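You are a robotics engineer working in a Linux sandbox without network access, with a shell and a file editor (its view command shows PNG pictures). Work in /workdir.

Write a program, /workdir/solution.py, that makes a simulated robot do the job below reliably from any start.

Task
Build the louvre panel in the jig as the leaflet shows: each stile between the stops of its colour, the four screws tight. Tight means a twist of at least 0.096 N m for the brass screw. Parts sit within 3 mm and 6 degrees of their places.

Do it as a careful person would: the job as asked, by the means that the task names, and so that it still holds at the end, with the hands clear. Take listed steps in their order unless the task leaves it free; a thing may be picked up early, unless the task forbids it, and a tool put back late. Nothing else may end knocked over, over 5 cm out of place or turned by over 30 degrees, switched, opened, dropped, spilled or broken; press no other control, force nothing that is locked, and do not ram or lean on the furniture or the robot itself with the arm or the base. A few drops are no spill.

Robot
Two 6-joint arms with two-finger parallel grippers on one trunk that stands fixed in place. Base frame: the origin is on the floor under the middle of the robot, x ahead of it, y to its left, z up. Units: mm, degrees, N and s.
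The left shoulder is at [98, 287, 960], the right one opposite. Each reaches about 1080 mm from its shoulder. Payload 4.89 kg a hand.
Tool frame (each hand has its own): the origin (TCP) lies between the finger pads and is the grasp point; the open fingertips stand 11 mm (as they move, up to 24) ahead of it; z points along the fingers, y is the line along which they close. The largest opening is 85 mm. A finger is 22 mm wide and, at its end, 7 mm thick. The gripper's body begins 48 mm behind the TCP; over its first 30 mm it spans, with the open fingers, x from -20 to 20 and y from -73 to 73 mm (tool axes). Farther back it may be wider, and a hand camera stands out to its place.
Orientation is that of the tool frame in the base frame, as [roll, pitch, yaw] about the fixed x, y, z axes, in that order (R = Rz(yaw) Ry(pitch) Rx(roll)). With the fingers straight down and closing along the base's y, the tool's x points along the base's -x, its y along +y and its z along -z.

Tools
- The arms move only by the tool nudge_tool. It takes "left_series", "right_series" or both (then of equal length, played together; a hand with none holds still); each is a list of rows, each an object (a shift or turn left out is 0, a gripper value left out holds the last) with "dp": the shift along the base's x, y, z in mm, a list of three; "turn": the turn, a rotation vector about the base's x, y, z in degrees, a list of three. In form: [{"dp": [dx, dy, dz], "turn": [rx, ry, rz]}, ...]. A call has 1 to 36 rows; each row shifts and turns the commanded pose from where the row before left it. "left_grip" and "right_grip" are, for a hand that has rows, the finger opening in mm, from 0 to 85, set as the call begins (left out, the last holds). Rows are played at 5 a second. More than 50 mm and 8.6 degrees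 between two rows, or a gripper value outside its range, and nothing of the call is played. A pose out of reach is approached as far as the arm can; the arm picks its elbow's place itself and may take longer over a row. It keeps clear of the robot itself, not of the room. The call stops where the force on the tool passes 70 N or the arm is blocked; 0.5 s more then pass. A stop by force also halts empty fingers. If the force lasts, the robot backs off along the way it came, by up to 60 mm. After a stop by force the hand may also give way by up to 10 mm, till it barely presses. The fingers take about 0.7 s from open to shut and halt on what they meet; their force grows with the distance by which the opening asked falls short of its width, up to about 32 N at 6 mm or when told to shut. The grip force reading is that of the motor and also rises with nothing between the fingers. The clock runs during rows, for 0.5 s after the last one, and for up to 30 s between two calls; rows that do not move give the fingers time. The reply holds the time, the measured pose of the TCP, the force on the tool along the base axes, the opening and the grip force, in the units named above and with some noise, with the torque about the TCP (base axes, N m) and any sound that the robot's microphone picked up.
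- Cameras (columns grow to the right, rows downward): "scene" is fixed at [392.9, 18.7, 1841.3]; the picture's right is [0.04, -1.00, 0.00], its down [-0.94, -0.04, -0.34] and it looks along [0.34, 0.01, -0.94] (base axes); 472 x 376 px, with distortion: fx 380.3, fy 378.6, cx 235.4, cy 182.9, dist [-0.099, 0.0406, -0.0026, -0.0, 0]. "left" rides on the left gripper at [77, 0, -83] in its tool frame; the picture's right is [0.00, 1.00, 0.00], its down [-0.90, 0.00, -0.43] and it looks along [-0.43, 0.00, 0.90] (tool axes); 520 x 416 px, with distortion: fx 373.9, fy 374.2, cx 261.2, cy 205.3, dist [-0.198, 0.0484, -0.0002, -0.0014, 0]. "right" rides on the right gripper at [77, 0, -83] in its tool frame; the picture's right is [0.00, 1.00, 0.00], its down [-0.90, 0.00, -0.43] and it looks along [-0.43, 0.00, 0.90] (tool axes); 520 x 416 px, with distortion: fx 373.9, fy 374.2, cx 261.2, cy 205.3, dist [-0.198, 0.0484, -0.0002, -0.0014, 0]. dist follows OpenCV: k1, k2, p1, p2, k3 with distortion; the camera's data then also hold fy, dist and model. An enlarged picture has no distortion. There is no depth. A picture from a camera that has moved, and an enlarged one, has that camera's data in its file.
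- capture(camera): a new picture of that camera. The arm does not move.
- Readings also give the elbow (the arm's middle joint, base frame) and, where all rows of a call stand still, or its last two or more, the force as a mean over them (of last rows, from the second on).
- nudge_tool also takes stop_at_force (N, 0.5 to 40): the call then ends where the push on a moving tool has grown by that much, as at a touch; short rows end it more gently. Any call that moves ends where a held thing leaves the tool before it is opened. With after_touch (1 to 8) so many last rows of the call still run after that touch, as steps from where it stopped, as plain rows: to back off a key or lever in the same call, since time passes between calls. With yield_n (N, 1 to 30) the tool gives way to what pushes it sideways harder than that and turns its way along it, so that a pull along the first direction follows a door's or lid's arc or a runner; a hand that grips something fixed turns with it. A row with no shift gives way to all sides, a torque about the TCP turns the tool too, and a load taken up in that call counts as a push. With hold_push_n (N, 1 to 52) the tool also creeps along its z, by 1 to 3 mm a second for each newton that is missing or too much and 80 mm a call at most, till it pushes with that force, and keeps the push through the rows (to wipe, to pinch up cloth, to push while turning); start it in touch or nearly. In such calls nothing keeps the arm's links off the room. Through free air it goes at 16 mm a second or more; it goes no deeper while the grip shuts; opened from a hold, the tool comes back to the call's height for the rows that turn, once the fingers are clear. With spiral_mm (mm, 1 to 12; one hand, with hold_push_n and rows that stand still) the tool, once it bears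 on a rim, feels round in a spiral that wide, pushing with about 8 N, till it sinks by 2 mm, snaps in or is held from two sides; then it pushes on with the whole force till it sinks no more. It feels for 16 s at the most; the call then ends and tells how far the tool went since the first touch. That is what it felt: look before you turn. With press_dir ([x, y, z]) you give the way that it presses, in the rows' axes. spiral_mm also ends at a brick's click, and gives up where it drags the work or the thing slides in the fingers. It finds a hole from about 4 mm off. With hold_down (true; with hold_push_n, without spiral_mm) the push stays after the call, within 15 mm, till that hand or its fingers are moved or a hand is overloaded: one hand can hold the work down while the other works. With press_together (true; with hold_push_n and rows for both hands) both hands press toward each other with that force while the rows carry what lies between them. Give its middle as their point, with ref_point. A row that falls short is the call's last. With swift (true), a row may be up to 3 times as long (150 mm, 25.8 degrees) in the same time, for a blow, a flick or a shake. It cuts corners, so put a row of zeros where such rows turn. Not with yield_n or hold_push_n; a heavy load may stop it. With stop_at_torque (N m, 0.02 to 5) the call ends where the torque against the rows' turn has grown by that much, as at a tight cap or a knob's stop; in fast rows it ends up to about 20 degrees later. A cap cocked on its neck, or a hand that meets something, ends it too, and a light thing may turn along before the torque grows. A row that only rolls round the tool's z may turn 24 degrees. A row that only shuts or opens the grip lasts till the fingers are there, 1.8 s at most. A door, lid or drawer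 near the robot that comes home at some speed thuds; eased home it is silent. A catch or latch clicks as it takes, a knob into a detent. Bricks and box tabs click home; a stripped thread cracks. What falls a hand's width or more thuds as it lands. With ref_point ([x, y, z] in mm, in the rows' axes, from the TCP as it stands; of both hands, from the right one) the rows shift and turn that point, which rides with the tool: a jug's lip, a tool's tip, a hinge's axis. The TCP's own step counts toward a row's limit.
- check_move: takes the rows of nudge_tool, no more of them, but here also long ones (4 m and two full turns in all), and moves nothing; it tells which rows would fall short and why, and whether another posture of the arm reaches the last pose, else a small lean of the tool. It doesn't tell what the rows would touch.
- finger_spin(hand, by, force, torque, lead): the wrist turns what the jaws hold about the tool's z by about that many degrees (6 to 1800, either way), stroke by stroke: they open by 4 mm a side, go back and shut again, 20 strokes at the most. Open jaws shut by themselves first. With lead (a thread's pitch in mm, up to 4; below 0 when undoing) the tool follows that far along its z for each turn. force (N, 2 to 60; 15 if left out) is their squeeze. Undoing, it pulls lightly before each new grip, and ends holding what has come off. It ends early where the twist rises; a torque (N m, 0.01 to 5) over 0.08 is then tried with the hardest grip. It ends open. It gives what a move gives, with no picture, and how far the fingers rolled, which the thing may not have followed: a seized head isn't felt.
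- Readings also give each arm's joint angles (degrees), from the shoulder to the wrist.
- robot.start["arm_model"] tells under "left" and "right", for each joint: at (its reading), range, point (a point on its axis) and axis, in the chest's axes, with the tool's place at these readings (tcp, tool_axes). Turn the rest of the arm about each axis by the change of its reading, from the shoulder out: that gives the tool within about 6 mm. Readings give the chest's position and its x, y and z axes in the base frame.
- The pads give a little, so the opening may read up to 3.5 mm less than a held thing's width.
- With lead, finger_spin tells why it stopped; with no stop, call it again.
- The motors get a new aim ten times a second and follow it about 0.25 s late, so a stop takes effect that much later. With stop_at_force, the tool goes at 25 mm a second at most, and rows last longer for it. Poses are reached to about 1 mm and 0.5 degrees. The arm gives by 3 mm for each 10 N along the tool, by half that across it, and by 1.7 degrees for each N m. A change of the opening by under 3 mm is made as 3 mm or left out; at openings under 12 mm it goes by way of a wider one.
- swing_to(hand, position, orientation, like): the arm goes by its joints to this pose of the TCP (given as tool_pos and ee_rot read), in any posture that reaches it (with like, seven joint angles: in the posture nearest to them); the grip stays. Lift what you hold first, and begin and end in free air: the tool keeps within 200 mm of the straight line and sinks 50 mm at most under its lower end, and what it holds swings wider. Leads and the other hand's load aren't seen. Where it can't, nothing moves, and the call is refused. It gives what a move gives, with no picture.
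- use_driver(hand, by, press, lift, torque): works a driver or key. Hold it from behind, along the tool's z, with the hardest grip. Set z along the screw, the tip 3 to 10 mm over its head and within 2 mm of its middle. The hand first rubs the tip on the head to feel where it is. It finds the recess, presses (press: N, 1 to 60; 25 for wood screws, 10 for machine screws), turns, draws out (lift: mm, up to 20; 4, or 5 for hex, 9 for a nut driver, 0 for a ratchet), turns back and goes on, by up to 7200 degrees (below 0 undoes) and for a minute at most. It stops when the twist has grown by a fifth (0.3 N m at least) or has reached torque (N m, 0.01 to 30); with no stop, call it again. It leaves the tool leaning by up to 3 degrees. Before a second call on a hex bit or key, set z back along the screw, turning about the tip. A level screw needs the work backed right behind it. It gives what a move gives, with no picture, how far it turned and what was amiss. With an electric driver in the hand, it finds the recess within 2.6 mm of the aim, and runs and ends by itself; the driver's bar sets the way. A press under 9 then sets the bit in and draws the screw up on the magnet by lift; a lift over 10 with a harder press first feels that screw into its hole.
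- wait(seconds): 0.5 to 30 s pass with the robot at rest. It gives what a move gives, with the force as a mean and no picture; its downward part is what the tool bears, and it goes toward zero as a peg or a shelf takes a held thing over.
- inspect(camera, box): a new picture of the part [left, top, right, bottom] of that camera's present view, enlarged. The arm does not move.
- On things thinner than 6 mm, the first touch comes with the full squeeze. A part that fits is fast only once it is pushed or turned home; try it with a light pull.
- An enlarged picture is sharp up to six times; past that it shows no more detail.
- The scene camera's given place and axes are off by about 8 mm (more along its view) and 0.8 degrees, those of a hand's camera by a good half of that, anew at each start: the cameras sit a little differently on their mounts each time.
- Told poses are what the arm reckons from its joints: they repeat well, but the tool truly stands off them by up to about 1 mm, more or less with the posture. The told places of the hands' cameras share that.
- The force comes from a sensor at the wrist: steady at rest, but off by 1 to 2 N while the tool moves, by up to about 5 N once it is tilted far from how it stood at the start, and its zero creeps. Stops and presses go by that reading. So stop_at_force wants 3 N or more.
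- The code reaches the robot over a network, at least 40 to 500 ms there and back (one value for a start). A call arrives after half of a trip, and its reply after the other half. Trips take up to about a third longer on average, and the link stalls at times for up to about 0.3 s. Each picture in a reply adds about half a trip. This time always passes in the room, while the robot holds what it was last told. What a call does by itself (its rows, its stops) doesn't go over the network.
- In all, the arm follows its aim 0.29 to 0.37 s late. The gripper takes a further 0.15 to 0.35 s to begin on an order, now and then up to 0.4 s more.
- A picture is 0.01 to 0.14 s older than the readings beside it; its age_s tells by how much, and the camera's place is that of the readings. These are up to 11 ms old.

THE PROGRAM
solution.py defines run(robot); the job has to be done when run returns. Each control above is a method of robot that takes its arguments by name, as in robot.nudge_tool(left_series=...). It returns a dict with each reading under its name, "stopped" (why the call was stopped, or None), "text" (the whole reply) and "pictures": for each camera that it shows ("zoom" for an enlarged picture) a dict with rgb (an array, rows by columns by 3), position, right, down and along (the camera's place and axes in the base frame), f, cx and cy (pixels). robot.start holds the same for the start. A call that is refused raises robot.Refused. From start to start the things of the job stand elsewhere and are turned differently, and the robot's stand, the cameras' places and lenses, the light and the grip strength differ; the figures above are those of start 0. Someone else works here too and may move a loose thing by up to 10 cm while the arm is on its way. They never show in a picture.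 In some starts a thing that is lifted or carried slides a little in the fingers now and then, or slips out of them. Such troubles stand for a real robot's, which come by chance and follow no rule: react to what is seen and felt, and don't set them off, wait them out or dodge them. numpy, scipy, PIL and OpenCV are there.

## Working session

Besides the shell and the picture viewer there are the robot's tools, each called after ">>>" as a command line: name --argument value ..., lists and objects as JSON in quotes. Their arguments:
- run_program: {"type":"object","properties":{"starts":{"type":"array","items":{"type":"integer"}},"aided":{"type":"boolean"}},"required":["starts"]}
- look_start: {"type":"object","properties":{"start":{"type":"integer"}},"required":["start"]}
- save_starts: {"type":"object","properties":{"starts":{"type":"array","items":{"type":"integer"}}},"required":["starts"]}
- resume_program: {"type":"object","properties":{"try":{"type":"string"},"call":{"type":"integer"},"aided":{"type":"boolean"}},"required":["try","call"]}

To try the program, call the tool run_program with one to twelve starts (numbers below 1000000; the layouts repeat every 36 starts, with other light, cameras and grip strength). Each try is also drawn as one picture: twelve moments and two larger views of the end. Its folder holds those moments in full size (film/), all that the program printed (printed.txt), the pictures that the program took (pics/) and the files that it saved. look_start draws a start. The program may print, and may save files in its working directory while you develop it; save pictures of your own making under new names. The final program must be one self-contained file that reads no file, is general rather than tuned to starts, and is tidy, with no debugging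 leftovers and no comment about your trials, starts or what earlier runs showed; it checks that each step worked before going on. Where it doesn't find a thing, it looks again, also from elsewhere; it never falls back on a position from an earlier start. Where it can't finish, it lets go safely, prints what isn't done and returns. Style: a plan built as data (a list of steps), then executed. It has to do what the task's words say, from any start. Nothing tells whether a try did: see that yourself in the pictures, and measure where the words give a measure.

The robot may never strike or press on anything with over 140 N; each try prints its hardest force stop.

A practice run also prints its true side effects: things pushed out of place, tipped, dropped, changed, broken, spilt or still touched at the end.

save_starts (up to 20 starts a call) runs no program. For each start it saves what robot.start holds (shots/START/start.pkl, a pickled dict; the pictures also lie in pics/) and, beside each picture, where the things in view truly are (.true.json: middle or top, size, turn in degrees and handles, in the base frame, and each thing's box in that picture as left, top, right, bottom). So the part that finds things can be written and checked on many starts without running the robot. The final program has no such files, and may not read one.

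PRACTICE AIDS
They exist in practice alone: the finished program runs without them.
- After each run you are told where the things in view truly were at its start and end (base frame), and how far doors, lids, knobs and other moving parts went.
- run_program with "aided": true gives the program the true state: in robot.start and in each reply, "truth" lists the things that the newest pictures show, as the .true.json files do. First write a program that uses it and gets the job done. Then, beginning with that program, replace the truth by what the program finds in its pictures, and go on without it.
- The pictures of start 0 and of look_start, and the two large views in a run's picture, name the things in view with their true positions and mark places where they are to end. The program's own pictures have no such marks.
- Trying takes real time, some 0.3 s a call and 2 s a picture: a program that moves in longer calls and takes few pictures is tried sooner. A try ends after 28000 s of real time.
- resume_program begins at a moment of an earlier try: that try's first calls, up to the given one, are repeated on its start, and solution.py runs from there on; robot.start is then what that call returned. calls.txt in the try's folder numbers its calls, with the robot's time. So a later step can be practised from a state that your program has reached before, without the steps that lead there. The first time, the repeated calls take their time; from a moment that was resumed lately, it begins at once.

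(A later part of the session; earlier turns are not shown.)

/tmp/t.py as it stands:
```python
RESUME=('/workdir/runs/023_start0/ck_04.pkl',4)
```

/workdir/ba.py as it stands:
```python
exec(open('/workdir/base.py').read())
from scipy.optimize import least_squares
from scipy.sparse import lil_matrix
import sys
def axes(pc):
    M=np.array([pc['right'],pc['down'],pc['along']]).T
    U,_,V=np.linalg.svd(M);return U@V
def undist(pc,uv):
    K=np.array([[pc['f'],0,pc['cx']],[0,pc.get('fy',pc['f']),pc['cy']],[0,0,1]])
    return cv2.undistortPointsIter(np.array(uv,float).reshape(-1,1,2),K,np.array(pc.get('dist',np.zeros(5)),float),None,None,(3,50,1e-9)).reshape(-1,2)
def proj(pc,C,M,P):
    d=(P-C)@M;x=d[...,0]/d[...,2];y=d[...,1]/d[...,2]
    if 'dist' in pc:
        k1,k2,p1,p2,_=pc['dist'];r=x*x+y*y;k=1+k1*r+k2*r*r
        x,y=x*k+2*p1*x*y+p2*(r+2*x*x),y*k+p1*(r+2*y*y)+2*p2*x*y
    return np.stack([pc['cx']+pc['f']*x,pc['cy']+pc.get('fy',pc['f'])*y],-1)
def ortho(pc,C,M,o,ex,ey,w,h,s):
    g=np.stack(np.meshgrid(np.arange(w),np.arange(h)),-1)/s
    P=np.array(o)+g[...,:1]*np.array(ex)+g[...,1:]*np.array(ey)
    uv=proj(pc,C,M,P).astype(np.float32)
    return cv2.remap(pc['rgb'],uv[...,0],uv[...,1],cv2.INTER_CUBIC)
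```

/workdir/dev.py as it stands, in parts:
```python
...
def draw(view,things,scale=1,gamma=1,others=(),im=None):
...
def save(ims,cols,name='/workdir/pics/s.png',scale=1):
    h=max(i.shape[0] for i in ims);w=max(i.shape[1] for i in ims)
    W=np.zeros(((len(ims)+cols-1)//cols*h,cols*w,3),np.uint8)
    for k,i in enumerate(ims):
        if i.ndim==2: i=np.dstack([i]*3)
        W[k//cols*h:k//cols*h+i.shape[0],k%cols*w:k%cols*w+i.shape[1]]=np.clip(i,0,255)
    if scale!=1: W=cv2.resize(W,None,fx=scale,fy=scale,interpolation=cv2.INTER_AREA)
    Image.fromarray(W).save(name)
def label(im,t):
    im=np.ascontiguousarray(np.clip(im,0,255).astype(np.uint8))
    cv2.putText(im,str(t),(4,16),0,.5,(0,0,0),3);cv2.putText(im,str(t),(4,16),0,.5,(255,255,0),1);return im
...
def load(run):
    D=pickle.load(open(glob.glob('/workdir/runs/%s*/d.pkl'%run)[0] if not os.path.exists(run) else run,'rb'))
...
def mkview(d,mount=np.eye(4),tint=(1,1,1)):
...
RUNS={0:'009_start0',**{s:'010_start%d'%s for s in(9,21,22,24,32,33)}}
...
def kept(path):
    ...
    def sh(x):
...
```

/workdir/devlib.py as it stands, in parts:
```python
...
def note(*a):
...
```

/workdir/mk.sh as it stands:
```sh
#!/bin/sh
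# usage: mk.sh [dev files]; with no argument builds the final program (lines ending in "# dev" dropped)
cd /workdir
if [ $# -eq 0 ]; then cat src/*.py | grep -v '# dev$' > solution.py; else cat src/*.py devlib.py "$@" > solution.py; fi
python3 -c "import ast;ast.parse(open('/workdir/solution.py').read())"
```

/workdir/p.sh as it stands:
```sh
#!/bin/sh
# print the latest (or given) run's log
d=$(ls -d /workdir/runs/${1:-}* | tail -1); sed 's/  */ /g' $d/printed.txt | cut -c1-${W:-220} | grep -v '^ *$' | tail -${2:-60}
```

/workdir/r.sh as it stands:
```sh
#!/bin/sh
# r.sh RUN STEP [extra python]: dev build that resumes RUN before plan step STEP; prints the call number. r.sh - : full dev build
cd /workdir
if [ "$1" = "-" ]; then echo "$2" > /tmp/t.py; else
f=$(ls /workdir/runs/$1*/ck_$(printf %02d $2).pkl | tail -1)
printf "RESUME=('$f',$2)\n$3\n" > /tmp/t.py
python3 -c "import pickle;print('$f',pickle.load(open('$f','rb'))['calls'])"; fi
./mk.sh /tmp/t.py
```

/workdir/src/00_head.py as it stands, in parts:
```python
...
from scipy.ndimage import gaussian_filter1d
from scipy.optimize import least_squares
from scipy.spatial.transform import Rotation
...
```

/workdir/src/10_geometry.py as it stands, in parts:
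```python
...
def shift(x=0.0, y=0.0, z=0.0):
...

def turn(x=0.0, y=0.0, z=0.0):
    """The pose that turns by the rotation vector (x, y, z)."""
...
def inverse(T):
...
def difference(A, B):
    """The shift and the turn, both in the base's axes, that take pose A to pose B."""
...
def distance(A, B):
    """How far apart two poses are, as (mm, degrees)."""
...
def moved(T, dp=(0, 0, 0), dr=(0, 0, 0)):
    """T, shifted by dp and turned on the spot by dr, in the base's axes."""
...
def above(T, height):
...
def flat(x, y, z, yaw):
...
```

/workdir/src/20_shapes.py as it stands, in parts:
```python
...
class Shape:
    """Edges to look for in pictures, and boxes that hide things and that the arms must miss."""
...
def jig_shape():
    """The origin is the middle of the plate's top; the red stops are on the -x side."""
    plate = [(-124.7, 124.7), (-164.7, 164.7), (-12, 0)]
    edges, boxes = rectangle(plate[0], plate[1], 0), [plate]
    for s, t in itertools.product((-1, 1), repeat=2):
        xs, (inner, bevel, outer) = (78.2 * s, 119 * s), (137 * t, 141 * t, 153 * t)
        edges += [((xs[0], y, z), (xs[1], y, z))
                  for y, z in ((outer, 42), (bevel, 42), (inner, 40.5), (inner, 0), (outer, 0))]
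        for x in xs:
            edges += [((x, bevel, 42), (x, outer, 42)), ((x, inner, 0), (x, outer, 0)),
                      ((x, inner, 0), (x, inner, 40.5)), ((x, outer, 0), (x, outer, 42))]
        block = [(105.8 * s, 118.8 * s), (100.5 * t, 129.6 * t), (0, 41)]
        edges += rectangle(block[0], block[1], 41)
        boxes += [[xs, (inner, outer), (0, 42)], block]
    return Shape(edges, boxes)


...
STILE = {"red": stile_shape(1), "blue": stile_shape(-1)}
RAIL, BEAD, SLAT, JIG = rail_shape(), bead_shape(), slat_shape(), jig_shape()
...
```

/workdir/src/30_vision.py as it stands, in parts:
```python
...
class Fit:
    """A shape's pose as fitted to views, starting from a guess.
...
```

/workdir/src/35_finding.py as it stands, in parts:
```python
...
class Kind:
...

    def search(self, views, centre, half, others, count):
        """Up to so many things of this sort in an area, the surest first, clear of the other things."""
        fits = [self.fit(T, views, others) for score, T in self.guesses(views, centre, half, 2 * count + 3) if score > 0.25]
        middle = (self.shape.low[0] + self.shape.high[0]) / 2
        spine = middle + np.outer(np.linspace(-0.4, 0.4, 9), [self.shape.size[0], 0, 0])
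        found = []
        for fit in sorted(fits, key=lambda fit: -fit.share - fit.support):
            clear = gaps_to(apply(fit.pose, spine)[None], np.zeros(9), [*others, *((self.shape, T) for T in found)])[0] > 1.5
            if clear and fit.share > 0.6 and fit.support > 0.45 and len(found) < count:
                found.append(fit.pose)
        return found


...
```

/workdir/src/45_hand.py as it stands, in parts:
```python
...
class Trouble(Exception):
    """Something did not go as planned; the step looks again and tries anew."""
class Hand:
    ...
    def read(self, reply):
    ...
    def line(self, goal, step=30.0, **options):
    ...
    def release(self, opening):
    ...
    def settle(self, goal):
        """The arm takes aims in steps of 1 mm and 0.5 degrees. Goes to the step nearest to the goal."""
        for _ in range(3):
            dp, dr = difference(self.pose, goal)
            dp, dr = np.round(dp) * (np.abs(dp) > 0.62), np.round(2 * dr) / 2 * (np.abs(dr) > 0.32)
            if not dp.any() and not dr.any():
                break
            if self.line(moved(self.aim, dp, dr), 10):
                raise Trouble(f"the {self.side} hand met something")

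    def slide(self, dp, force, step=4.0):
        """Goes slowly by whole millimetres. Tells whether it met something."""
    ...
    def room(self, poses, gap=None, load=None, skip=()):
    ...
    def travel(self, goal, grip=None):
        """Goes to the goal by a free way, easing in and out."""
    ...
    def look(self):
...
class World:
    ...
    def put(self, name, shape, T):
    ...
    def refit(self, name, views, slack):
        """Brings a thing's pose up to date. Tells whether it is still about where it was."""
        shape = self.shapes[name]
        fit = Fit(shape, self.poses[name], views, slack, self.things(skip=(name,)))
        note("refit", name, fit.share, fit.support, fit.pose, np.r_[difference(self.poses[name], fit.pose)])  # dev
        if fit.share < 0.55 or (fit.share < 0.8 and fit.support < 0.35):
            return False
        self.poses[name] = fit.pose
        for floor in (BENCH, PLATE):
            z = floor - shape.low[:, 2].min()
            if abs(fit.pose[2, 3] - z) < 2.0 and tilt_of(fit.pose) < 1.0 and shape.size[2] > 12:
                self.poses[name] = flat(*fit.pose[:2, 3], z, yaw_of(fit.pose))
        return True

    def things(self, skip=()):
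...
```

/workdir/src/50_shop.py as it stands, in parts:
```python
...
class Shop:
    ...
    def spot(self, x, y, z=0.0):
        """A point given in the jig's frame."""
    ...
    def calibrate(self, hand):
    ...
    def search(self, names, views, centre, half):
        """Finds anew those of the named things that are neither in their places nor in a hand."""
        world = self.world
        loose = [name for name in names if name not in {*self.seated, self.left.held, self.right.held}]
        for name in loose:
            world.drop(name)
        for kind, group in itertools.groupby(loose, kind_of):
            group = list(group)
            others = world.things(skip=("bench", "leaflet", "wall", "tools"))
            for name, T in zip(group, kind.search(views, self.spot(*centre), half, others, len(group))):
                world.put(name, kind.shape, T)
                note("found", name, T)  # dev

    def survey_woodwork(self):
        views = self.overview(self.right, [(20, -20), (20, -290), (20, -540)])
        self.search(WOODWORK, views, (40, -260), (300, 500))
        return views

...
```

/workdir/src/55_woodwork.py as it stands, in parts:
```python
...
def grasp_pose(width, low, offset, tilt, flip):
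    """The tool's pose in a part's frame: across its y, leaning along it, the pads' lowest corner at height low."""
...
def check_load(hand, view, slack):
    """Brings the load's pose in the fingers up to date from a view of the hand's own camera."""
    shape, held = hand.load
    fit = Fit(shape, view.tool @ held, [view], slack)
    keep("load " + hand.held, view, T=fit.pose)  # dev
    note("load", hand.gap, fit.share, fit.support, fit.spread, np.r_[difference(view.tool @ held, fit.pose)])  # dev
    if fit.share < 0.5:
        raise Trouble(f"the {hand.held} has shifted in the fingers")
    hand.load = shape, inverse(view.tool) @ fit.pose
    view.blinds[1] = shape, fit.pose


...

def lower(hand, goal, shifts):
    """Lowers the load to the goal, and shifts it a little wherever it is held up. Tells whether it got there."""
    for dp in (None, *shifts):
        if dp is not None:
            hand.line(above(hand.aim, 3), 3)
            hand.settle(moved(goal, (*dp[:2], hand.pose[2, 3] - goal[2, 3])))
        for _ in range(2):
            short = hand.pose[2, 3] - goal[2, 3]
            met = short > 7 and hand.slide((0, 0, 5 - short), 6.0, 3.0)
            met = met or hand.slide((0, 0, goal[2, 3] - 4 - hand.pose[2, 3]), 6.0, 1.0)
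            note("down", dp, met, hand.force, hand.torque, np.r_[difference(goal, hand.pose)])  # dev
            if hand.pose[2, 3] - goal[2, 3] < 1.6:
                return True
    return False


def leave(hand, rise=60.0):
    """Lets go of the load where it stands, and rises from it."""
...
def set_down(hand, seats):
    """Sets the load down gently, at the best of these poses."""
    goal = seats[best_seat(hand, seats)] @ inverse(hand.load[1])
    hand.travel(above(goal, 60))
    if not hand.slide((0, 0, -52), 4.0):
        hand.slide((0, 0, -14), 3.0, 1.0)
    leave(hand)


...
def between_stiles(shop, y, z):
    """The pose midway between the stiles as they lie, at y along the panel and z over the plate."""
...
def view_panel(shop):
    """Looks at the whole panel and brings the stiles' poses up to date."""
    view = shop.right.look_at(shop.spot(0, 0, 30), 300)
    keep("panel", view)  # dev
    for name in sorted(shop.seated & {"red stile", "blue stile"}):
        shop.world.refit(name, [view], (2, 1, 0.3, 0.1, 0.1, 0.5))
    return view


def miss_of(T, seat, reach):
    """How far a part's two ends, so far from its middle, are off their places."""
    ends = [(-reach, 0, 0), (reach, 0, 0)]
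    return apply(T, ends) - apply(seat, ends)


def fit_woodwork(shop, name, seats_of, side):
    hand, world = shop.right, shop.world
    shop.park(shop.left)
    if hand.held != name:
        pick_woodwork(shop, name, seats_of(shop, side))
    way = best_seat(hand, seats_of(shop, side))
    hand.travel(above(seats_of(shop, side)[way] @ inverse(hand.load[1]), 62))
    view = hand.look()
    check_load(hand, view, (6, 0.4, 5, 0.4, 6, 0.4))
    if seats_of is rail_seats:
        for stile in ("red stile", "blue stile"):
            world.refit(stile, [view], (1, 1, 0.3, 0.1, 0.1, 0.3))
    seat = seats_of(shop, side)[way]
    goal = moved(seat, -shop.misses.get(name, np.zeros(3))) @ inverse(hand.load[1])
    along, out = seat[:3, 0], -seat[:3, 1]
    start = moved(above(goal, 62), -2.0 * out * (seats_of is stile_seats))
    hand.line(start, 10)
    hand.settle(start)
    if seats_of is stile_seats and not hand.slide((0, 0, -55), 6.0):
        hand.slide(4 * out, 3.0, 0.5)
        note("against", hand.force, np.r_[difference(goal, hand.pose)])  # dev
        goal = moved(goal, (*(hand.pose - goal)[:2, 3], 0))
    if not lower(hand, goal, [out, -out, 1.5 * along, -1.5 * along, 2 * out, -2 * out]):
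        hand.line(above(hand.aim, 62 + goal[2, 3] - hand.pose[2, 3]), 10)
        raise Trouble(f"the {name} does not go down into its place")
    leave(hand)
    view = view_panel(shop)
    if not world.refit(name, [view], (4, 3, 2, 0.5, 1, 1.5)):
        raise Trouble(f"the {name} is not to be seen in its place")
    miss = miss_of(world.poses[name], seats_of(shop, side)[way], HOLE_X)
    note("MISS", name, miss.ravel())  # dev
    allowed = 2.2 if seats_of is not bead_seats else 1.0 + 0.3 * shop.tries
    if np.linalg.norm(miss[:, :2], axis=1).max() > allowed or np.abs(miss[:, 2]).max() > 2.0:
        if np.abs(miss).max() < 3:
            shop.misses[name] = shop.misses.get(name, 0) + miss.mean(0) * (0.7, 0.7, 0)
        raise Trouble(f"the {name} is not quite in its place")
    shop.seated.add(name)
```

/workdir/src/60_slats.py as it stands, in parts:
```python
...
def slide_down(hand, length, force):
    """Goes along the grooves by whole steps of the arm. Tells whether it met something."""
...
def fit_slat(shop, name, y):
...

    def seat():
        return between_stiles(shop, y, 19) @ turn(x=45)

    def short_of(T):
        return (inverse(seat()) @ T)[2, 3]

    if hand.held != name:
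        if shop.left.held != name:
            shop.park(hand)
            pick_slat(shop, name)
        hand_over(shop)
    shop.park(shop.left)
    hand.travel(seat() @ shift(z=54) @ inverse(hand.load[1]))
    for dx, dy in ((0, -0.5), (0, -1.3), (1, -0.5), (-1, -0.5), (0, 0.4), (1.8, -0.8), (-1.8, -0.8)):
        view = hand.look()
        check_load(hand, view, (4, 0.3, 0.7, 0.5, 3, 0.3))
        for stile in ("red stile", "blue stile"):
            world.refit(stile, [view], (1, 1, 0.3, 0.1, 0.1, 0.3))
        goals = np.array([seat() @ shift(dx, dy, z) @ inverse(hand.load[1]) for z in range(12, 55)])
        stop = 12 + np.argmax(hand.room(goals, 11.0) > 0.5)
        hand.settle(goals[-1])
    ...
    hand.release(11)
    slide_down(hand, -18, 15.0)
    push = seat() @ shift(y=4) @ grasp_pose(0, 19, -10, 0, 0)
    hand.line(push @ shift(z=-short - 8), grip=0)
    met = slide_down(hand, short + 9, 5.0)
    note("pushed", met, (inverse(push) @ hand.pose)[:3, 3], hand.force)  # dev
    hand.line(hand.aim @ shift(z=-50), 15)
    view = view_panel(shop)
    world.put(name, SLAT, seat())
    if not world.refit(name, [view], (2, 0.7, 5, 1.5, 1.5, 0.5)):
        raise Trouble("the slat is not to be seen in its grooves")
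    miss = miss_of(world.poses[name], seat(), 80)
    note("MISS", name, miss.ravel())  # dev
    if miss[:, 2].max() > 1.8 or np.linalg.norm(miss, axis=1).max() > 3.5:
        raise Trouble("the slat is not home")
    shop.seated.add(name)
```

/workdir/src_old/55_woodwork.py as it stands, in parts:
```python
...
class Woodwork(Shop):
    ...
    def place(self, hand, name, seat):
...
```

```bash
cd /workdir && W=170 ./p.sh 024 400 | grep 'against\|down\|slat at\|slid\|TROUBLE\|load\|MISS' | cut -c1-125 | head -58
```

```text
[108 207] load 29.90 1.00 1.00 [0.24 0.12 0.23 0.38 0.14 0.06] [ 0.75 -0.26 1.4 0.26 0.19 0.04]
[111 215] against [-1.2 -0.6 -2.1] [ 0.35 -0.42 7.58 -0.14 -0.09 -0.03]
[112 216] down None True [-1. -0.4 -1.7] [-0.04 -0.11 -0.03] [ 0. -0.1 6.58 -0.04 -0.09 -0.03]
[113 219] down None True [-2.5 -3.2 -0.2] [ 0.02 -0.23 -0.03] [-0.1 -0.2 1.38 -0.44 -0.09 -0.03]
[118 228] MISS blue stile [0.65 0.31 0. 0.69 0.31 0. ]
[133 261] load 29.90 0.99 0.99 [0.27 0.15 0.8 0.39 0.92 0.13] [-0.08 0.29 1.07 -0.07 -0.01 0.18]
[138 273] down None True [ 0.4 -1.1 0.7] [ 0.05 -0.06 -0.05] [-0.34 0.04 1.37 0.02 0.09 -0.09]
[143 284] MISS rail 1 [-1.37 0.95 0. -1.37 0.78 0. ]
[157 312] load 29.90 1.00 1.00 [0.13 0.13 0.51 0.37 0.43 0.11] [-0.09 0.09 1.01 0.01 -0.21 0.13]
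[162 323] down None True [-0.1 0.6 -0.8] [-0.11 -0.04 0. ] [-0.14 -0.3 1.01 0.31 -0.11 0.11]
[167 331] MISS rail 2 [ 0.23 -0. 0. 0.23 0.43 0. ]
[195 390] load 6.80 0.83 0.73 [0.3 0.16 0.69 0.39 0.63 0.11] [-0.51 0.05 0.19 -0.09 0.39 0.46]
[196 392] slat at 0 -0.50 12 <[ 0.1 -0.6 54.3] r[ 0.1 0.1 -0.3]>
[197 396] slid False 11.97 [-1.4 0.8 -2. ] [ 0.28 -0.25 -0.09]
[205 411] MISS slat 1 [ 0.01 1.63 -1.63 0.01 2.19 -1.99]
[206 412] DONE 7 slide in slat 1 tries 0 cpu 2.61
[232 469] load 6.80 0.83 0.74 [0.34 0.16 0.69 0.4 0.71 0.11] [-0.38 -0.07 -0.09 0.06 0.16 0.41]
[233 470] slat at 0 -0.50 12 <[-0.4 -0.8 53.9] r[ 0. -0.3 -0. ]>
[234 474] slid False 10.77 [-1.6 1.6 -2.2] [ 0.2 -0.2 -0.07]
[242 489] MISS slat 2 [ 0.01 1.15 -1.18 0.01 1.59 -1.46]
[243 490] DONE 8 slide in slat 2 tries 0 cpu 3.35
[270 548] load 6.80 0.68 0.63 [0.29 0.14 0.69 0.33 0.63 0.11] [-0.05 0. 0.06 -0.1 0.29 0.29]
[271 550] slat at 0 -0.50 12 <[-0.3 -0.8 54.2] r[ 0.1 0.4 -0.1]>
[272 554] slid False 12.04 [-1.2 1.7 -1.9] [ 0.14 -0.2 -0.03]
[280 568] MISS slat 3 [ 0. 1.02 -1.09 0. 1.05 -1.03]
[281 570] DONE 9 slide in slat 3 tries 0 cpu 4.14
[307 626] load 6.80 0.47 0.45 [0.33 0.2 0.69 0.36 0.7 0.18] [ 0.08 -0.01 0.02 -0.16 0.08 0.17]
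slide in slat 4: the slat 4 has shifted in the fingers
[307 626] TROUBLE slide in slat 4 the slat 4 has shifted in the fingers None None
[311 631] load 6.80 0.51 0.50 [0.3 0.19 0.69 0.32 0.64 0.18] [ 0.06 -0.04 0.04 -0.2 0.1 0.18]
[312 633] slat at 0 -0.50 12 <[ 0.4 -1.3 54.1] r[-0.1 0. -0.2]>
[313 635] slid True 44.46 [-1.6 1.6 -2.4] [ 0.13 -0.13 -0.14]
[316 638] load 6.80 0.57 0.56 [0.29 0.19 0.69 0.32 0.63 0.18] [-0.02 -0.03 0.04 -0.09 -0.11 -0.06]
[318 640] slat at 0 -1.30 12 <[ 0.3 -1.4 53.8] r[-0.1 0.1 0. ]>
[319 643] slid True 41.78 [-2.3 2.2 -1.3] [ 0.18 -0.2 -0.14]
[322 646] load 6.80 0.60 0.58 [0.29 0.19 0.69 0.34 0.64 0.18] [ 0.07 0.01 0.08 -0.08 -0.44 -0.4 ]
[323 648] slat at 1 -0.50 12 <[ 0.6 -1. 54.3] r[ 0.2 -0. 0. ]>
[324 650] slid True 43.13 [-2. 2.6 -1.7] [ 0.06 -0.18 -0.2 ]
[327 653] load 6.80 0.60 0.56 [0.28 0.18 0.69 0.34 0.64 0.17] [ 0.09 0.02 0.09 -0.09 -0.2 -0.1 ]
[328 655] slat at -1 -0.50 12 <[-1.3 -0.7 54.2] r[-0. -0.3 0. ]>
[329 658] slid True 21.15 [-1.2 5.3 -1.2] [ 0.16 -0.12 -0.28]
[337 673] MISS slat 4 [ 0. 1.28 -1.03 0. 1.76 -1.46]
[338 675] DONE 10 slide in slat 4 tries 1 cpu 5.14
[366 734] load 6.80 0.51 0.51 [0.67 0.21 0.69 0.33 1.31 0.18] [ 0.53 -0.05 0.02 -0.12 -0.5 -0.4 ]
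[367 736] slat at 0 -0.50 14 <[ 0.2 -0.9 54.2] r[-0.2 -0.1 -0.2]>
[368 740] slid False 14.52 [-1.8 1.5 -1.2] [ 0.1 -0.2 -0.18]
[376 754] MISS slat 5 [ 0. 1.2 -1.16 0. 1.59 -1.5 ]
[377 756] DONE 11 slide in slat 5 tries 0 cpu 5.88
[403 813] load 6.80 1.00 1.00 [0.31 0.15 0.68 0.37 0.66 0.1 ] [-0.4 -0.11 -0.14 0.16 -0.05 0.25]
[404 815] slat at 0 -0.50 26 <[ 0.1 -0.6 53.4] r[-0.2 -0.3 0.1]>
[405 818] slid False 27.14 [-1.3 1. -1.6] [ 0.14 -0.15 -0.1 ]
[413 833] MISS slat 6 [ 0. 0.61 -0.6 0. 1.01 -0.96]
[414 835] DONE 12 slide in slat 6 tries 0 cpu 6.56
[427 862] load 29.90 1.00 1.00 [0.24 0.06 0.29 0.39 0.15 0.05] [-0.09 -0.53 0.52 -0.08 -0.02 0.08]
[430 870] down None True [-1. 1.2 0.5] [-0.13 -0.02 0.01] [ 0.03 -0.18 4.74 0.17 0.23 0.18]
[431 872] down None True [-1.4 0.7 -0.2] [-0.14 -0.11 -0.08] [-0.27 -0.38 4.14 0.07 0.23 0.18]
[434 876] down [ 1. -0. -0.] True [-1.2 1.1 -0.9] [-0.09 -0.04 -0.03] [ 0.13 -0.38 5.04 0.17 0.23 0.18]
[435 878] down [ 1. -0. -0.] True [-1.4 1.2 -1.1] [-0.07 -0.09 -0.03] [-0.17 -0.38 4.74 0.07 0.23 0.18]
```

```bash
cd /workdir && cat > q8.py <<'E'
from dev import *
ims=[]
for n in('0195','0307','0366'):
    v=kept('runs/024_start0/v%s*'%n);ims.append(label(draw(v,[(SLAT,v.k['T'])],1),n))
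save(ims,3)
E
python3 q8.py;  W=170 ./p.sh 024 400 | grep -A2 'load 6' | grep 'red' | cut -c1-130
```

```text
[195 390] refit red stile 0.78 0.59 <[688.3 51. 770.1] r[ 0. 0. -89.9]> [ 0.15 0.22 0.14 0.02 -0. 0.04]
[232 469] refit red stile 0.82 0.65 <[688.7 50.9 770.1] r[ 0. 0. -90.]> [-0.44 0.01 0.14 0.02 -0. -0. ]
[270 548] refit red stile 0.80 0.13 <[688.6 51.2 770.2] r[ 0. 0. -90.]> [-0.6 0.34 0.16 0.02 -0. -0.07]
[311 631] refit red stile 0.76 0.39 <[688.7 49.9 770.1] r[ 0. 0. -90.]> [-0.23 -0.86 0.09 0. -0. 0.08]
[316 638] refit red stile 0.78 0.38 <[688.7 49.2 770.1] r[ 0. 0. -90.]> [-0. -0.7 0.11 0. -0. -0. ]
[322 646] refit red stile 0.82 0.82 <[688.5 48.9 770.1] r[ 0. -0. -89.9]> [-0.19 -0.31 0.14 -0.01 -0. 0.01]
[327 653] refit red stile 0.79 0.79 <[688.8 48.6 770.2] r[ -0. -0. -90.]> [ 0.23 -0.27 0.16 -0.01 0. -0.01]
[366 734] refit red stile 0.79 0.79 <[688.3 49.3 770.1] r[ 0. 0. -90.]> [-0.2 -0.71 0.07 0.01 -0. 0.05]
[403 813] refit red stile 0.78 0.69 <[688.2 49.8 770.1] r[ 0. -0. -90.]> [-0.2 -0.03 0.09 -0. -0. 0.04]
```

View /workdir/pics/s.png

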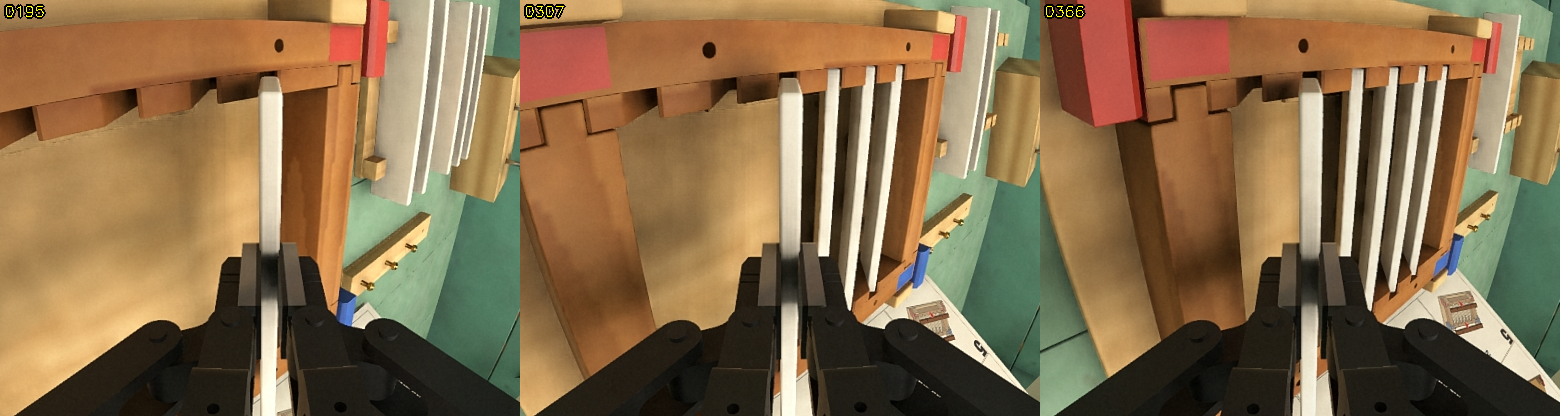

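```bash
cd /workdir && cat > q8.py <<'E'
from dev import *
ims=[]
for f in sorted(glob.glob('runs/024_start0/v*load_slat*')):
    v=kept(f);T=flat(688.6,50.6,770,-90);out=[]
    for sl in((1,1,.3,.1,.1,.3),(3,1.5,.3,.1,.1,.3),(3,2,3,.5,.5,.5)):
        F=Fit(STILE['red'],T,[v],sl);out.append((F.pose[:3,3].round(1),round(F.share,2)))
    G=Fit(JIG,flat(779.1,50.6,752,0),[v],(2,2,2,.3,.3,.3),[(STILE['red'],T),(STILE['blue'],flat(869,50.6,770,90))])
    print(f[-22:-4],*out,'jig',G.pose[:3,3].round(1),round(G.share,2))
    if '0307' in f or '0195' in f:
        F=Fit(STILE['red'],T,[v],(3,1.5,.3,.1,.1,.3));ims.append(draw(v,[(STILE['red'],F.pose)],3)[:450])
save(ims,1)
E
python3 q8.py
```

```text
/v0195_load_slat_1 (array([688.4,  50.9, 770.1]), np.float64(0.79)) (array([688.3,  51.1, 770.1]), np.float64(0.77)) (array([688.2,  49. , 771.3]), np.float64(0.88)) jig [778.7  50.5 751.8] 0.51
/v0232_load_slat_2 (array([688.6,  50.8, 770.1]), np.float64(0.83)) (array([688.7,  51.7, 770.2]), np.float64(0.84)) (array([688.7,  49.3, 771.4]), np.float64(0.85)) jig [778.8  51.8 753.4] 0.54
/v0270_load_slat_3 (array([688.5,  51.1, 770.2]), np.float64(0.79)) (array([688.5,  51.9, 770.2]), np.float64(0.77)) (array([688.5,  48.7, 771.5]), np.float64(0.87)) jig [778.6  49.7 752.6] 0.56
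/v0307_load_slat_4 (array([688.7,  49.7, 770.1]), np.float64(0.78)) (array([688.7,  52.8, 770.2]), np.float64(0.79)) (array([688.6,  49.2, 771.4]), np.float64(0.93)) jig [778.8  50.  752.7] 0.55
/v0311_load_slat_4 (array([688.7,  49.8, 770.1]), np.float64(0.78)) (array([688.7,  52.3, 770.2]), np.float64(0.8)) (array([688.6,  49.3, 771.4]), np.float64(0.94)) jig [778.8  50.5 752.6] 0.61
/v0316_load_slat_4 (array([688.7,  51.1, 770.2]), np.float64(0.78)) (array([688.7,  53.4, 770.1]), np.float64(0.75)) (array([688.6,  48.5, 771.4]), np.float64(0.95)) jig [778.8  50.  752.6] 0.58
/v0322_load_slat_4 (array([688.5,  50.5, 770.1]), np.float64(0.74)) (array([688.5,  53.6, 770.2]), np.float64(0.78)) (array([688.5,  48.3, 771.7]), np.float64(0.93)) jig [778.5  50.6 752.4] 0.57
/v0327_load_slat_4 (array([688.8,  50.9, 770.2]), np.float64(0.77)) (array([688.7,  52.7, 770.2]), np.float64(0.77)) (array([688.7,  48.3, 771.3]), np.float64(0.92)) jig [778.9  49.8 752.7] 0.6
/v0366_load_slat_5 (array([688.3,  49.5, 770.1]), np.float64(0.64)) (array([688.3,  49.1, 770.2]), np.float64(0.66)) (array([688.2,  48.4, 771.5]), np.float64(0.81)) jig [778.8  48.6 752.9] 0.67
/v0403_load_slat_6 (array([688.2,  50.1, 770. ]), np.float64(0.61)) (array([688.2,  49.1, 770.1]), np.float64(0.65)) (array([688.1,  48.6, 771.6]), np.float64(0.76)) jig [778.5  48.7 751.2] 0.68
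```

View /workdir/pics/s.png

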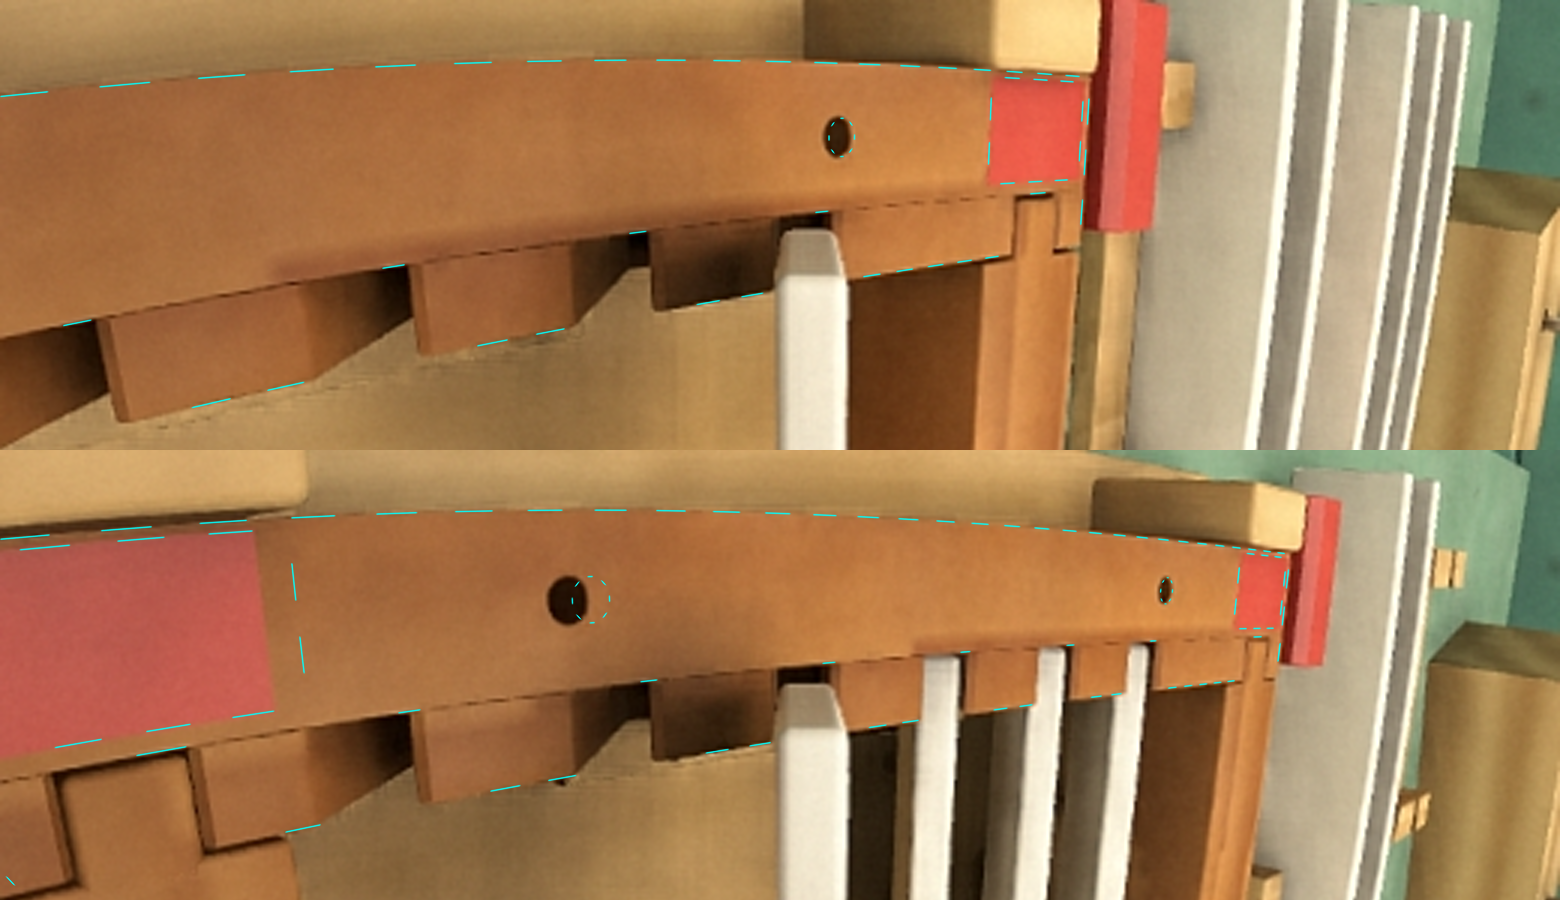

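```bash
cd /workdir && cat cal1.py | head -30; cat > q8.py <<'E'
from dev import *
import dev
J0=JIG
def scaled(k):
    S=np.array([k,k,1]);return Shape(J0.edges*S,np.stack([J0.low*S,J0.high*S],2))
for s in (0,9,21,22,24,32,33):
    D=load(RUNS[s]);C=pickle.load(open('cal.pkl','rb'))
    if s==0: print(list(D))
    tr=[t for f in glob.glob(f'shots/{s}/**/*.true.json',recursive=True) for t in (lambda d:d if isinstance(d,list) else d['things'])(json.load(open(f)))]
    for k in(1,.995):
        dev.JIG=scaled(k);m0,J=C[s,'r']
        vs=[mkview(D[t],shift(z=m0[2,3])) for t in D if t.startswith('rc')]
        m,J1,q=calibrate(vs,J)
        V=[mkview(d,m) for t,d in D.items() if t[0]=='r' and t[1]!='c'];zs=[]
        for c in('red','blue'):
            t=[t for t in tr if t['name'].startswith(c+'-')]
            if not t: continue
            t=t[0];fs=[Fit(STILE[c],flat(*t['centre'],t['yaw']+fl),[v],(3,3,3,.3,.3,1)) for v in V for fl in(0,180)]
            zs+=[f.pose[2,3]-758 for f in fs if f.share>.8 and f.spread[2]<.8]
        print(s,k,m[:3,3],J1[:2,3],round(q,3),np.array(zs))
E
python3 q8.py
```

```text
exec(open('/workdir/ba.py').read())
D=pickle.load(open('runs/006_start0/cal.pkl','rb'))
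H=[]
for (x,y,a,z,off) in((796,-178,-1,776,-6),(808,-233,0,776,-6),(757,-305,0,758,0),(758,-367,0,758,0)):
    for s in(-1,1): H.append(np.array([x,y,z])+rz(a)@np.array([72*s,off,0]))
H=np.array(H)
def cam(pc,m):
    M=axes(pc);return pc['position']+M@m[:3],M@Rot.from_rotvec(m[3:6],degrees=True).as_matrix()
m=np.zeros(6)
for rad in(9,4,2):
  obs=[]
  for i,(s,l,pc) in enumerate(D):
    C,M=cam(pc,m)
    for j,h in enumerate(H):
        uv=proj(pc,C,M,h)
        if not(15<uv[0]<505 and 15<uv[1]<400) or np.linalg.norm((h-C)[:2])>(h-C)@M[:,2]*1.0 and 'dist' not in pc: continue
        d=(h-C)@M
        if np.hypot(*d[:2])/d[2]>0.95: continue
        o=ortho(pc,C,M,h-[15,15,0],[1,0,0],[0,1,0],240,240,8)[...,0].astype(np.float32)
        g=cv2.GaussianBlur(o,(0,0),14)-cv2.GaussianBlur(o,(0,0),30)
        yy,xx=np.mgrid[:240,:240];g[np.hypot(xx-120,yy-120)>rad*8]=0
        y,x=np.unravel_index(g.argmin(),g.shape)
        r=np.hypot(xx-x,yy-y);ring=o[(r>28)&(r<38)];bg=np.median(ring)
        if o[y,x]>0.55*bg or ring.std()>0.15*bg: continue
        w=np.clip((0.8*bg-o)/(0.3*bg),0,1)*(r<28)
        P=h+[(w*xx).sum()/w.sum()/8-15,(w*yy).sum()/w.sum()/8-15,0]
        obs.append((i,j,proj(pc,C,M,P),2*np.sqrt(w.sum()/np.pi)/8))
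  def res(x):
    o=[]
    for i,j,uv,_ in obs:
['rs0', 'rs1', 'rs2', 'rc0', 'rc1', 'rc2', 'rc3', 'rc4', 'rc5', 'rp0', 'rp1', 'rp2', 'ls3', 'ls4', 'lc0', 'lc1', 'lc2', 'lc3', 'lc4', 'lc5', 'lq0', 'lq1', 'lq2']
0 1 [ -3.36   2.23 -12.5 ] [779.11  50.83] 0.898 [0.96 0.43 1.15]
0 0.995 [ -3.14   2.67 -10.92] [779.19  50.84] 0.872 [-0.43 -1.05 -0.15]
9 1 [ 0.79 -0.23  0.78] [ 777.51 -100.69] 0.916 [0.62 0.72]
9 0.995 [ 0.65 -1.2   2.48] [ 777.47 -100.7 ] 0.893 [-1.12 -0.99]
21 1 [-0.33  1.1   3.6 ] [827.75 -99.91] 0.911 [0.79 0.52]
21 0.995 [-0.38  0.23  5.21] [827.68 -99.89] 0.895 [-0.94 -1.09]
22 1 [0.84 0.18 2.61] [ 777.71 -100.43] 0.927 [1.23 0.92]
22 0.995 [0.98 0.52 4.26] [ 777.76 -100.44] 0.894 [-0.18 -0.57]
24 1 [-0.32  2.45 -6.6 ] [828.32 -50.5 ] 0.932 [0.88 0.69]
24 0.995 [ 0.11  3.09 -4.86] [828.41 -50.53] 0.908 [-0.53 -0.85]
32 1 [-1.12  4.57  1.08] [777.86  50.25] 0.893 [0.62 0.4 ]
32 0.995 [-0.64  5.02  2.92] [777.85  50.25] 0.889 [-1.08 -1.27]
33 1 [2.14 2.7  2.27] [827.59 -99.79] 0.931 [0.99 0.98]
33 0.995 [1.98 2.19 3.95] [827.54 -99.79] 0.895 [-0.63 -0.66]
```

```bash
cd /workdir && cat > ed.py <<'E'
def sub(f,a,b,n=1):
    import glob
    f=glob.glob('/workdir/src/%s*'%f)[0]
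    s=open(f).read();assert s.count(a)>=1,(f,a);open(f,'w').write(s.replace(a,b) if n==0 else s.replace(a,b,n))
def cut(f,a,b,new):
    "replace from a up to (not including) b"
    import glob
    f=glob.glob('/workdir/src/%s*'%f)[0]
    s=open(f).read();i=s.index(a);j=s.index(b,i) if b else len(s);open(f,'w').write(s[:i]+new+s[j:])
E
python3 - <<'E'
from ed import *
sub('20','[(-124.7, 124.7), (-164.7, 164.7), (-12, 0)]','[(-124.4, 124.4), (-164.3, 164.3), (-12, 0)]')
sub('20','(78.2 * s, 119 * s), (137 * t, 141 * t, 153 * t)','(78 * s, 118.7 * s), (136.7 * t, 140.6 * t, 152.6 * t)')
sub('20','[(105.8 * s, 118.8 * s), (100.5 * t, 129.6 * t), (0, 41)]','[(105.5 * s, 118.5 * s), (100.2 * t, 129.3 * t), (0, 41)]')
sub('45','abs(fit.pose[2, 3] - z) < 2.0','abs(fit.pose[2, 3] - z) < 2.5')
sub('35','''    def search(self, views, centre, half, others, count):
        """Up to so many things of this sort in an area, the surest first, clear of the other things."""
        fits = [self.fit(T, views, others) for score, T in self.guesses(views, centre, half, 2 * count + 3) if score > 0.25]
''','''    def search(self, views, centre, half, others, count, hints):
        """Up to so many things of this sort in an area or at the hinted poses, clear of the other things."""
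        guesses = [T for score, T in self.guesses(views, centre, half, 2 * count + 3) if score > 0.25]
        fits = [self.fit(T, views, others) for T in [*hints, *guesses]]
''')
cut('50','        for name in loose:\n','    def survey_woodwork','''        last = {name: world.poses.pop(name) for name in loose if name in world.poses}
        for kind, group in itertools.groupby(loose, kind_of):
            group = list(group)
            others = world.things(skip=("bench", "leaflet", "wall", "tools"))
            found = kind.search(views, self.spot(*centre), half, others, len(group), [last[n] for n in group if n in last])
            moves = [[min(distance(last[name], T)[0], 150) if name in last else 150 + rank for T in found]
                     for rank, name in enumerate(group)]
            for row, column in zip(*linear_sum_assignment(moves)):
                world.put(group[row], kind.shape, found[column])
                note("found", group[row], found[column])  # dev

''')
sub('00','import least_squares','import least_squares, linear_sum_assignment')
sub('55','if fit.share < 0.5:','if fit.share < 0.4:')
sub('55','def lower(hand, goal, shifts):','def lower(hand, goal, shifts, near=1.6):')
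sub('55','goal[2, 3] < 1.6:','goal[2, 3] < near:')
sub('55','(2, 1, 0.3, 0.1, 0.1, 0.5))','(2, 1, 2, 0.2, 0.2, 0.5))')
sub('55','def miss_of(','''def panel_offset(shop, view):
    """How far off its known place the panel shows from here. What the hand holds shows just as far off."""
    world, offsets = shop.world, [(np.inf, np.zeros(3))]
    for name in ("red stile", "blue stile"):
        fit = Fit(world.shapes[name], world.poses[name], [view], (2, 1.5, 2, 0.3, 0.3, 0.2), world.things(skip=(name,)))
        note("offset", name, fit.share, fit.spread, difference(world.poses[name], fit.pose)[0])  # dev
        if fit.share > 0.6:
            offsets.append((fit.spread[0], difference(world.poses[name], fit.pose)[0]))
    return shift(*min(offsets, key=lambda offset: offset[0])[1])


def snug_down(hand, goal, along, out):
    """Lowers a stile or a bead a little inboard, then brings it against the jig's outer stops."""
    inboard = moved(goal, -2 * out)
    hand.settle(above(inboard, hand.pose[2, 3] - goal[2, 3]))
    if not lower(hand, inboard, [1.5 * along, -1.5 * along, -out, 3 * along, -3 * along], 4.5):
        return False
    hand.line(above(hand.aim, 2), 2)
    hand.slide(5 * out, 3.0, 0.5)
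    note("against", hand.force, np.r_[difference(goal, hand.pose)])  # dev
    return lower(hand, moved(goal, (*(hand.pose - goal)[:2, 3], 0)), [-out, out])


def miss_of(''')
cut('55','    if seats_of is rail_seats:\n','    leave(hand)\n    view = view_panel','''    seat = seats_of(shop, side)[way]
    along, out = seat[:3, 0], -seat[:3, 1]
    if seats_of is rail_seats:
        goal = panel_offset(shop, view) @ seat @ inverse(hand.load[1])
        hand.settle(above(goal, 62))
        down = lower(hand, goal, [out, -out, 1.5 * along, -1.5 * along, 2 * out, -2 * out], 2.5)
    else:
        goal = seat @ shift(-shop.misses.get(name, 0.0)) @ inverse(hand.load[1])
        down = snug_down(hand, goal, along, out)
    if not down:
        hand.line(above(hand.aim, 62 + goal[2, 3] - hand.pose[2, 3]), 10)
        raise Trouble(f"the {name} does not go down into its place")
''')
cut('55','    allowed = 2.2','        raise Trouble(f"the {name} is not quite','''    allowed = 1.3 + 0.2 * shop.tries if seats_of is bead_seats else 2.3
    if np.linalg.norm(miss[:, :2], axis=1).max() > allowed or np.abs(miss[:, 2]).max() > 2.5:
        shop.misses[name] = shop.misses.get(name, 0.0) + np.clip(0.7 * miss.mean(0) @ along, -1, 1)
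''')
sub('55','''    hand.line(above(hand.aim, 3), 3)
            hand.settle''','''    hand.line(above(hand.aim, 3), 3)
            hand.settle''')
sub('45','''            if self.line(moved(self.aim, dp, dr), 10):''','''            if self.line(moved(self.aim, dp, dr), 5):''')
sub('60','''    def seat():
        return between_stiles(shop, y, 19) @ turn(x=45)

    def short_of(T):
        return (inverse(seat()) @ T)[2, 3]

''','''    def place():
        return between_stiles(shop, y, 19) @ turn(x=45)

    def short():
        return (inverse(seat) @ hand.pose @ hand.load[1])[2, 3]

''')
cut('60','    hand.travel(seat() @','    view = view_panel','''    hand.travel(place() @ shift(z=54) @ inverse(hand.load[1]))
    for dx, dy in ((0, 0), (0, -0.8), (1, 0), (-1, 0), (0, 0.8), (1.8, -0.4), (-1.8, -0.4), (0, -1.6)):
        view = hand.look()
        check_load(hand, view, (4, 0.3, 1, 0.5, 3, 0.3))
        seat = panel_offset(shop, view) @ place()
        goals = np.array([seat @ shift(dx, dy, z) @ inverse(hand.load[1]) for z in range(12, 55)])
        stop = 12 + np.argmax(hand.room(goals, 11.0) > 0.5)
        hand.settle(goals[-1])
        note("slat at", dx, dy, stop, (inverse(seat) @ hand.pose @ hand.load[1]))  # dev
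        met = slide_down(hand, short() - stop, 4.0)
        left_to_go = short()
        note("slid", met, left_to_go, hand.force, hand.torque)  # dev
        if left_to_go < 29:
            break
        slide_down(hand, left_to_go - 54, 15.0)
    else:
        raise Trouble("the slat does not enter its grooves")
    hand.release(11)
    slide_down(hand, -18, 15.0)
    push = seat @ shift(y=4) @ grasp_pose(0, 19, -10, 0, 0)
    hand.line(push @ shift(z=-left_to_go - 8), grip=0)
    met = slide_down(hand, left_to_go + 9, 5.0)
    note("pushed", met, (inverse(push) @ hand.pose)[:3, 3], hand.force)  # dev
    hand.line(hand.aim @ shift(z=-50), 15)
''')
sub('60','world.put(name, SLAT, seat())','world.put(name, SLAT, place())')
sub('60','miss_of(world.poses[name], seat(), 80)','miss_of(world.poses[name], place(), 80)')
E
./r.sh 024 13; cat > l.sh <<'E'
#!/bin/sh
# l.sh RUN PATTERN [width]: filtered log
for d in $(ls -d /workdir/runs/$1*); do echo "== $(basename $d)"; sed 's/  */ /g;s/\[ /[/g' $d/printed.txt | grep -E "$2" | cut -c1-${3:-140}; done
E
chmod +x l.sh
```

```text
/workdir/runs/024_start0/ck_13.pkl 414
```

>>> resume_program --try "024_start0" --call 414 --aided true

```text
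start 0: the program ran to its end; ended at 1478 s after 362 calls; force stops 0; side effects: lv tools power is still touched; picture: runs/025_start0/film.png
truly, at the start (base frame, mm): red-tipped stile middle [796.0, -178.0, 758.0], turned -1.0 degrees; louvre rail middle [849.0, -435.0, 758.0], turned -84.0 degrees; cover bead middle [757.0, -305.0, 754.0], turned 0.0 degrees; blue-tipped stile middle [808.0, -233.0, 758.0], turned -180.0 degrees; louvre rail middle [729.0, -519.0, 758.0], turned 80.0 degrees; cover bead middle [758.0, -367.0, 754.0], turned 0.0 degrees; louvre slat middle [724.0, 445.0, 767.0], turned -90.0 degrees; louvre slat middle [725.0, 413.0, 767.0], turned -90.0 degrees; louvre slat middle [726.0, 381.0, 767.0], turned -90.0 degrees; louvre slat middle [727.0, 349.0, 767.0], turned -90.0 degrees; louvre slat middle [728.0, 317.0, 767.0], turned -90.0 degrees; louvre slat middle [729.0, 285.0, 767.0], turned -90.0 degrees; brass screw middle [849.0, 411.0, 743.0], turned -167.0 degrees; brass screw middle [909.0, 381.0, 756.0], turned -91.0 degrees; brass screw middle [908.0, 331.0, 756.0], turned -91.0 degrees; brass screw middle [907.0, 281.0, 756.0], turned -91.0 degrees
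truly, at the end (base frame, mm): red-tipped stile middle [688.0, 50.0, 771.0], turned -90.0 degrees; louvre rail middle [778.0, -70.0, 777.0], turned -90.0 degrees; cover bead middle [688.0, 51.0, 793.0], turned -90.0 degrees; blue-tipped stile middle [868.0, 50.0, 781.0], turned -90.0 degrees; louvre rail middle [778.0, 170.0, 774.0], turned -90.0 degrees; cover bead middle [866.0, 50.0, 803.0], turned 90.0 degrees; louvre slat middle [778.0, 66.0, 776.0], turned -93.0 degrees; louvre slat middle [778.0, 98.0, 776.0], turned -93.0 degrees; louvre slat middle [778.0, 34.0, 777.0], turned -94.0 degrees; louvre slat middle [778.0, 130.0, 776.0], turned -93.0 degrees; louvre slat middle [778.0, 2.0, 777.0], turned -94.0 degrees; louvre slat middle [778.0, -30.0, 778.0], turned -94.0 degrees; brass screw middle [682.0, -20.0, 800.0], turned -78.0 degrees; brass screw middle [871.0, 120.0, 809.0], turned -150.0 degrees; brass screw middle [872.0, -20.0, 801.0], turned 110.0 degrees; electric cross screwdriver middle [875.0, 118.0, 980.0], turned -67.0 degrees
truly, parts that move: way bar (green end pushed in: it drives in; red: o slides from -5 (shut) to 5 (open) mm: 5 at the start, 5 to 5 on the way, 5 at the end
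```

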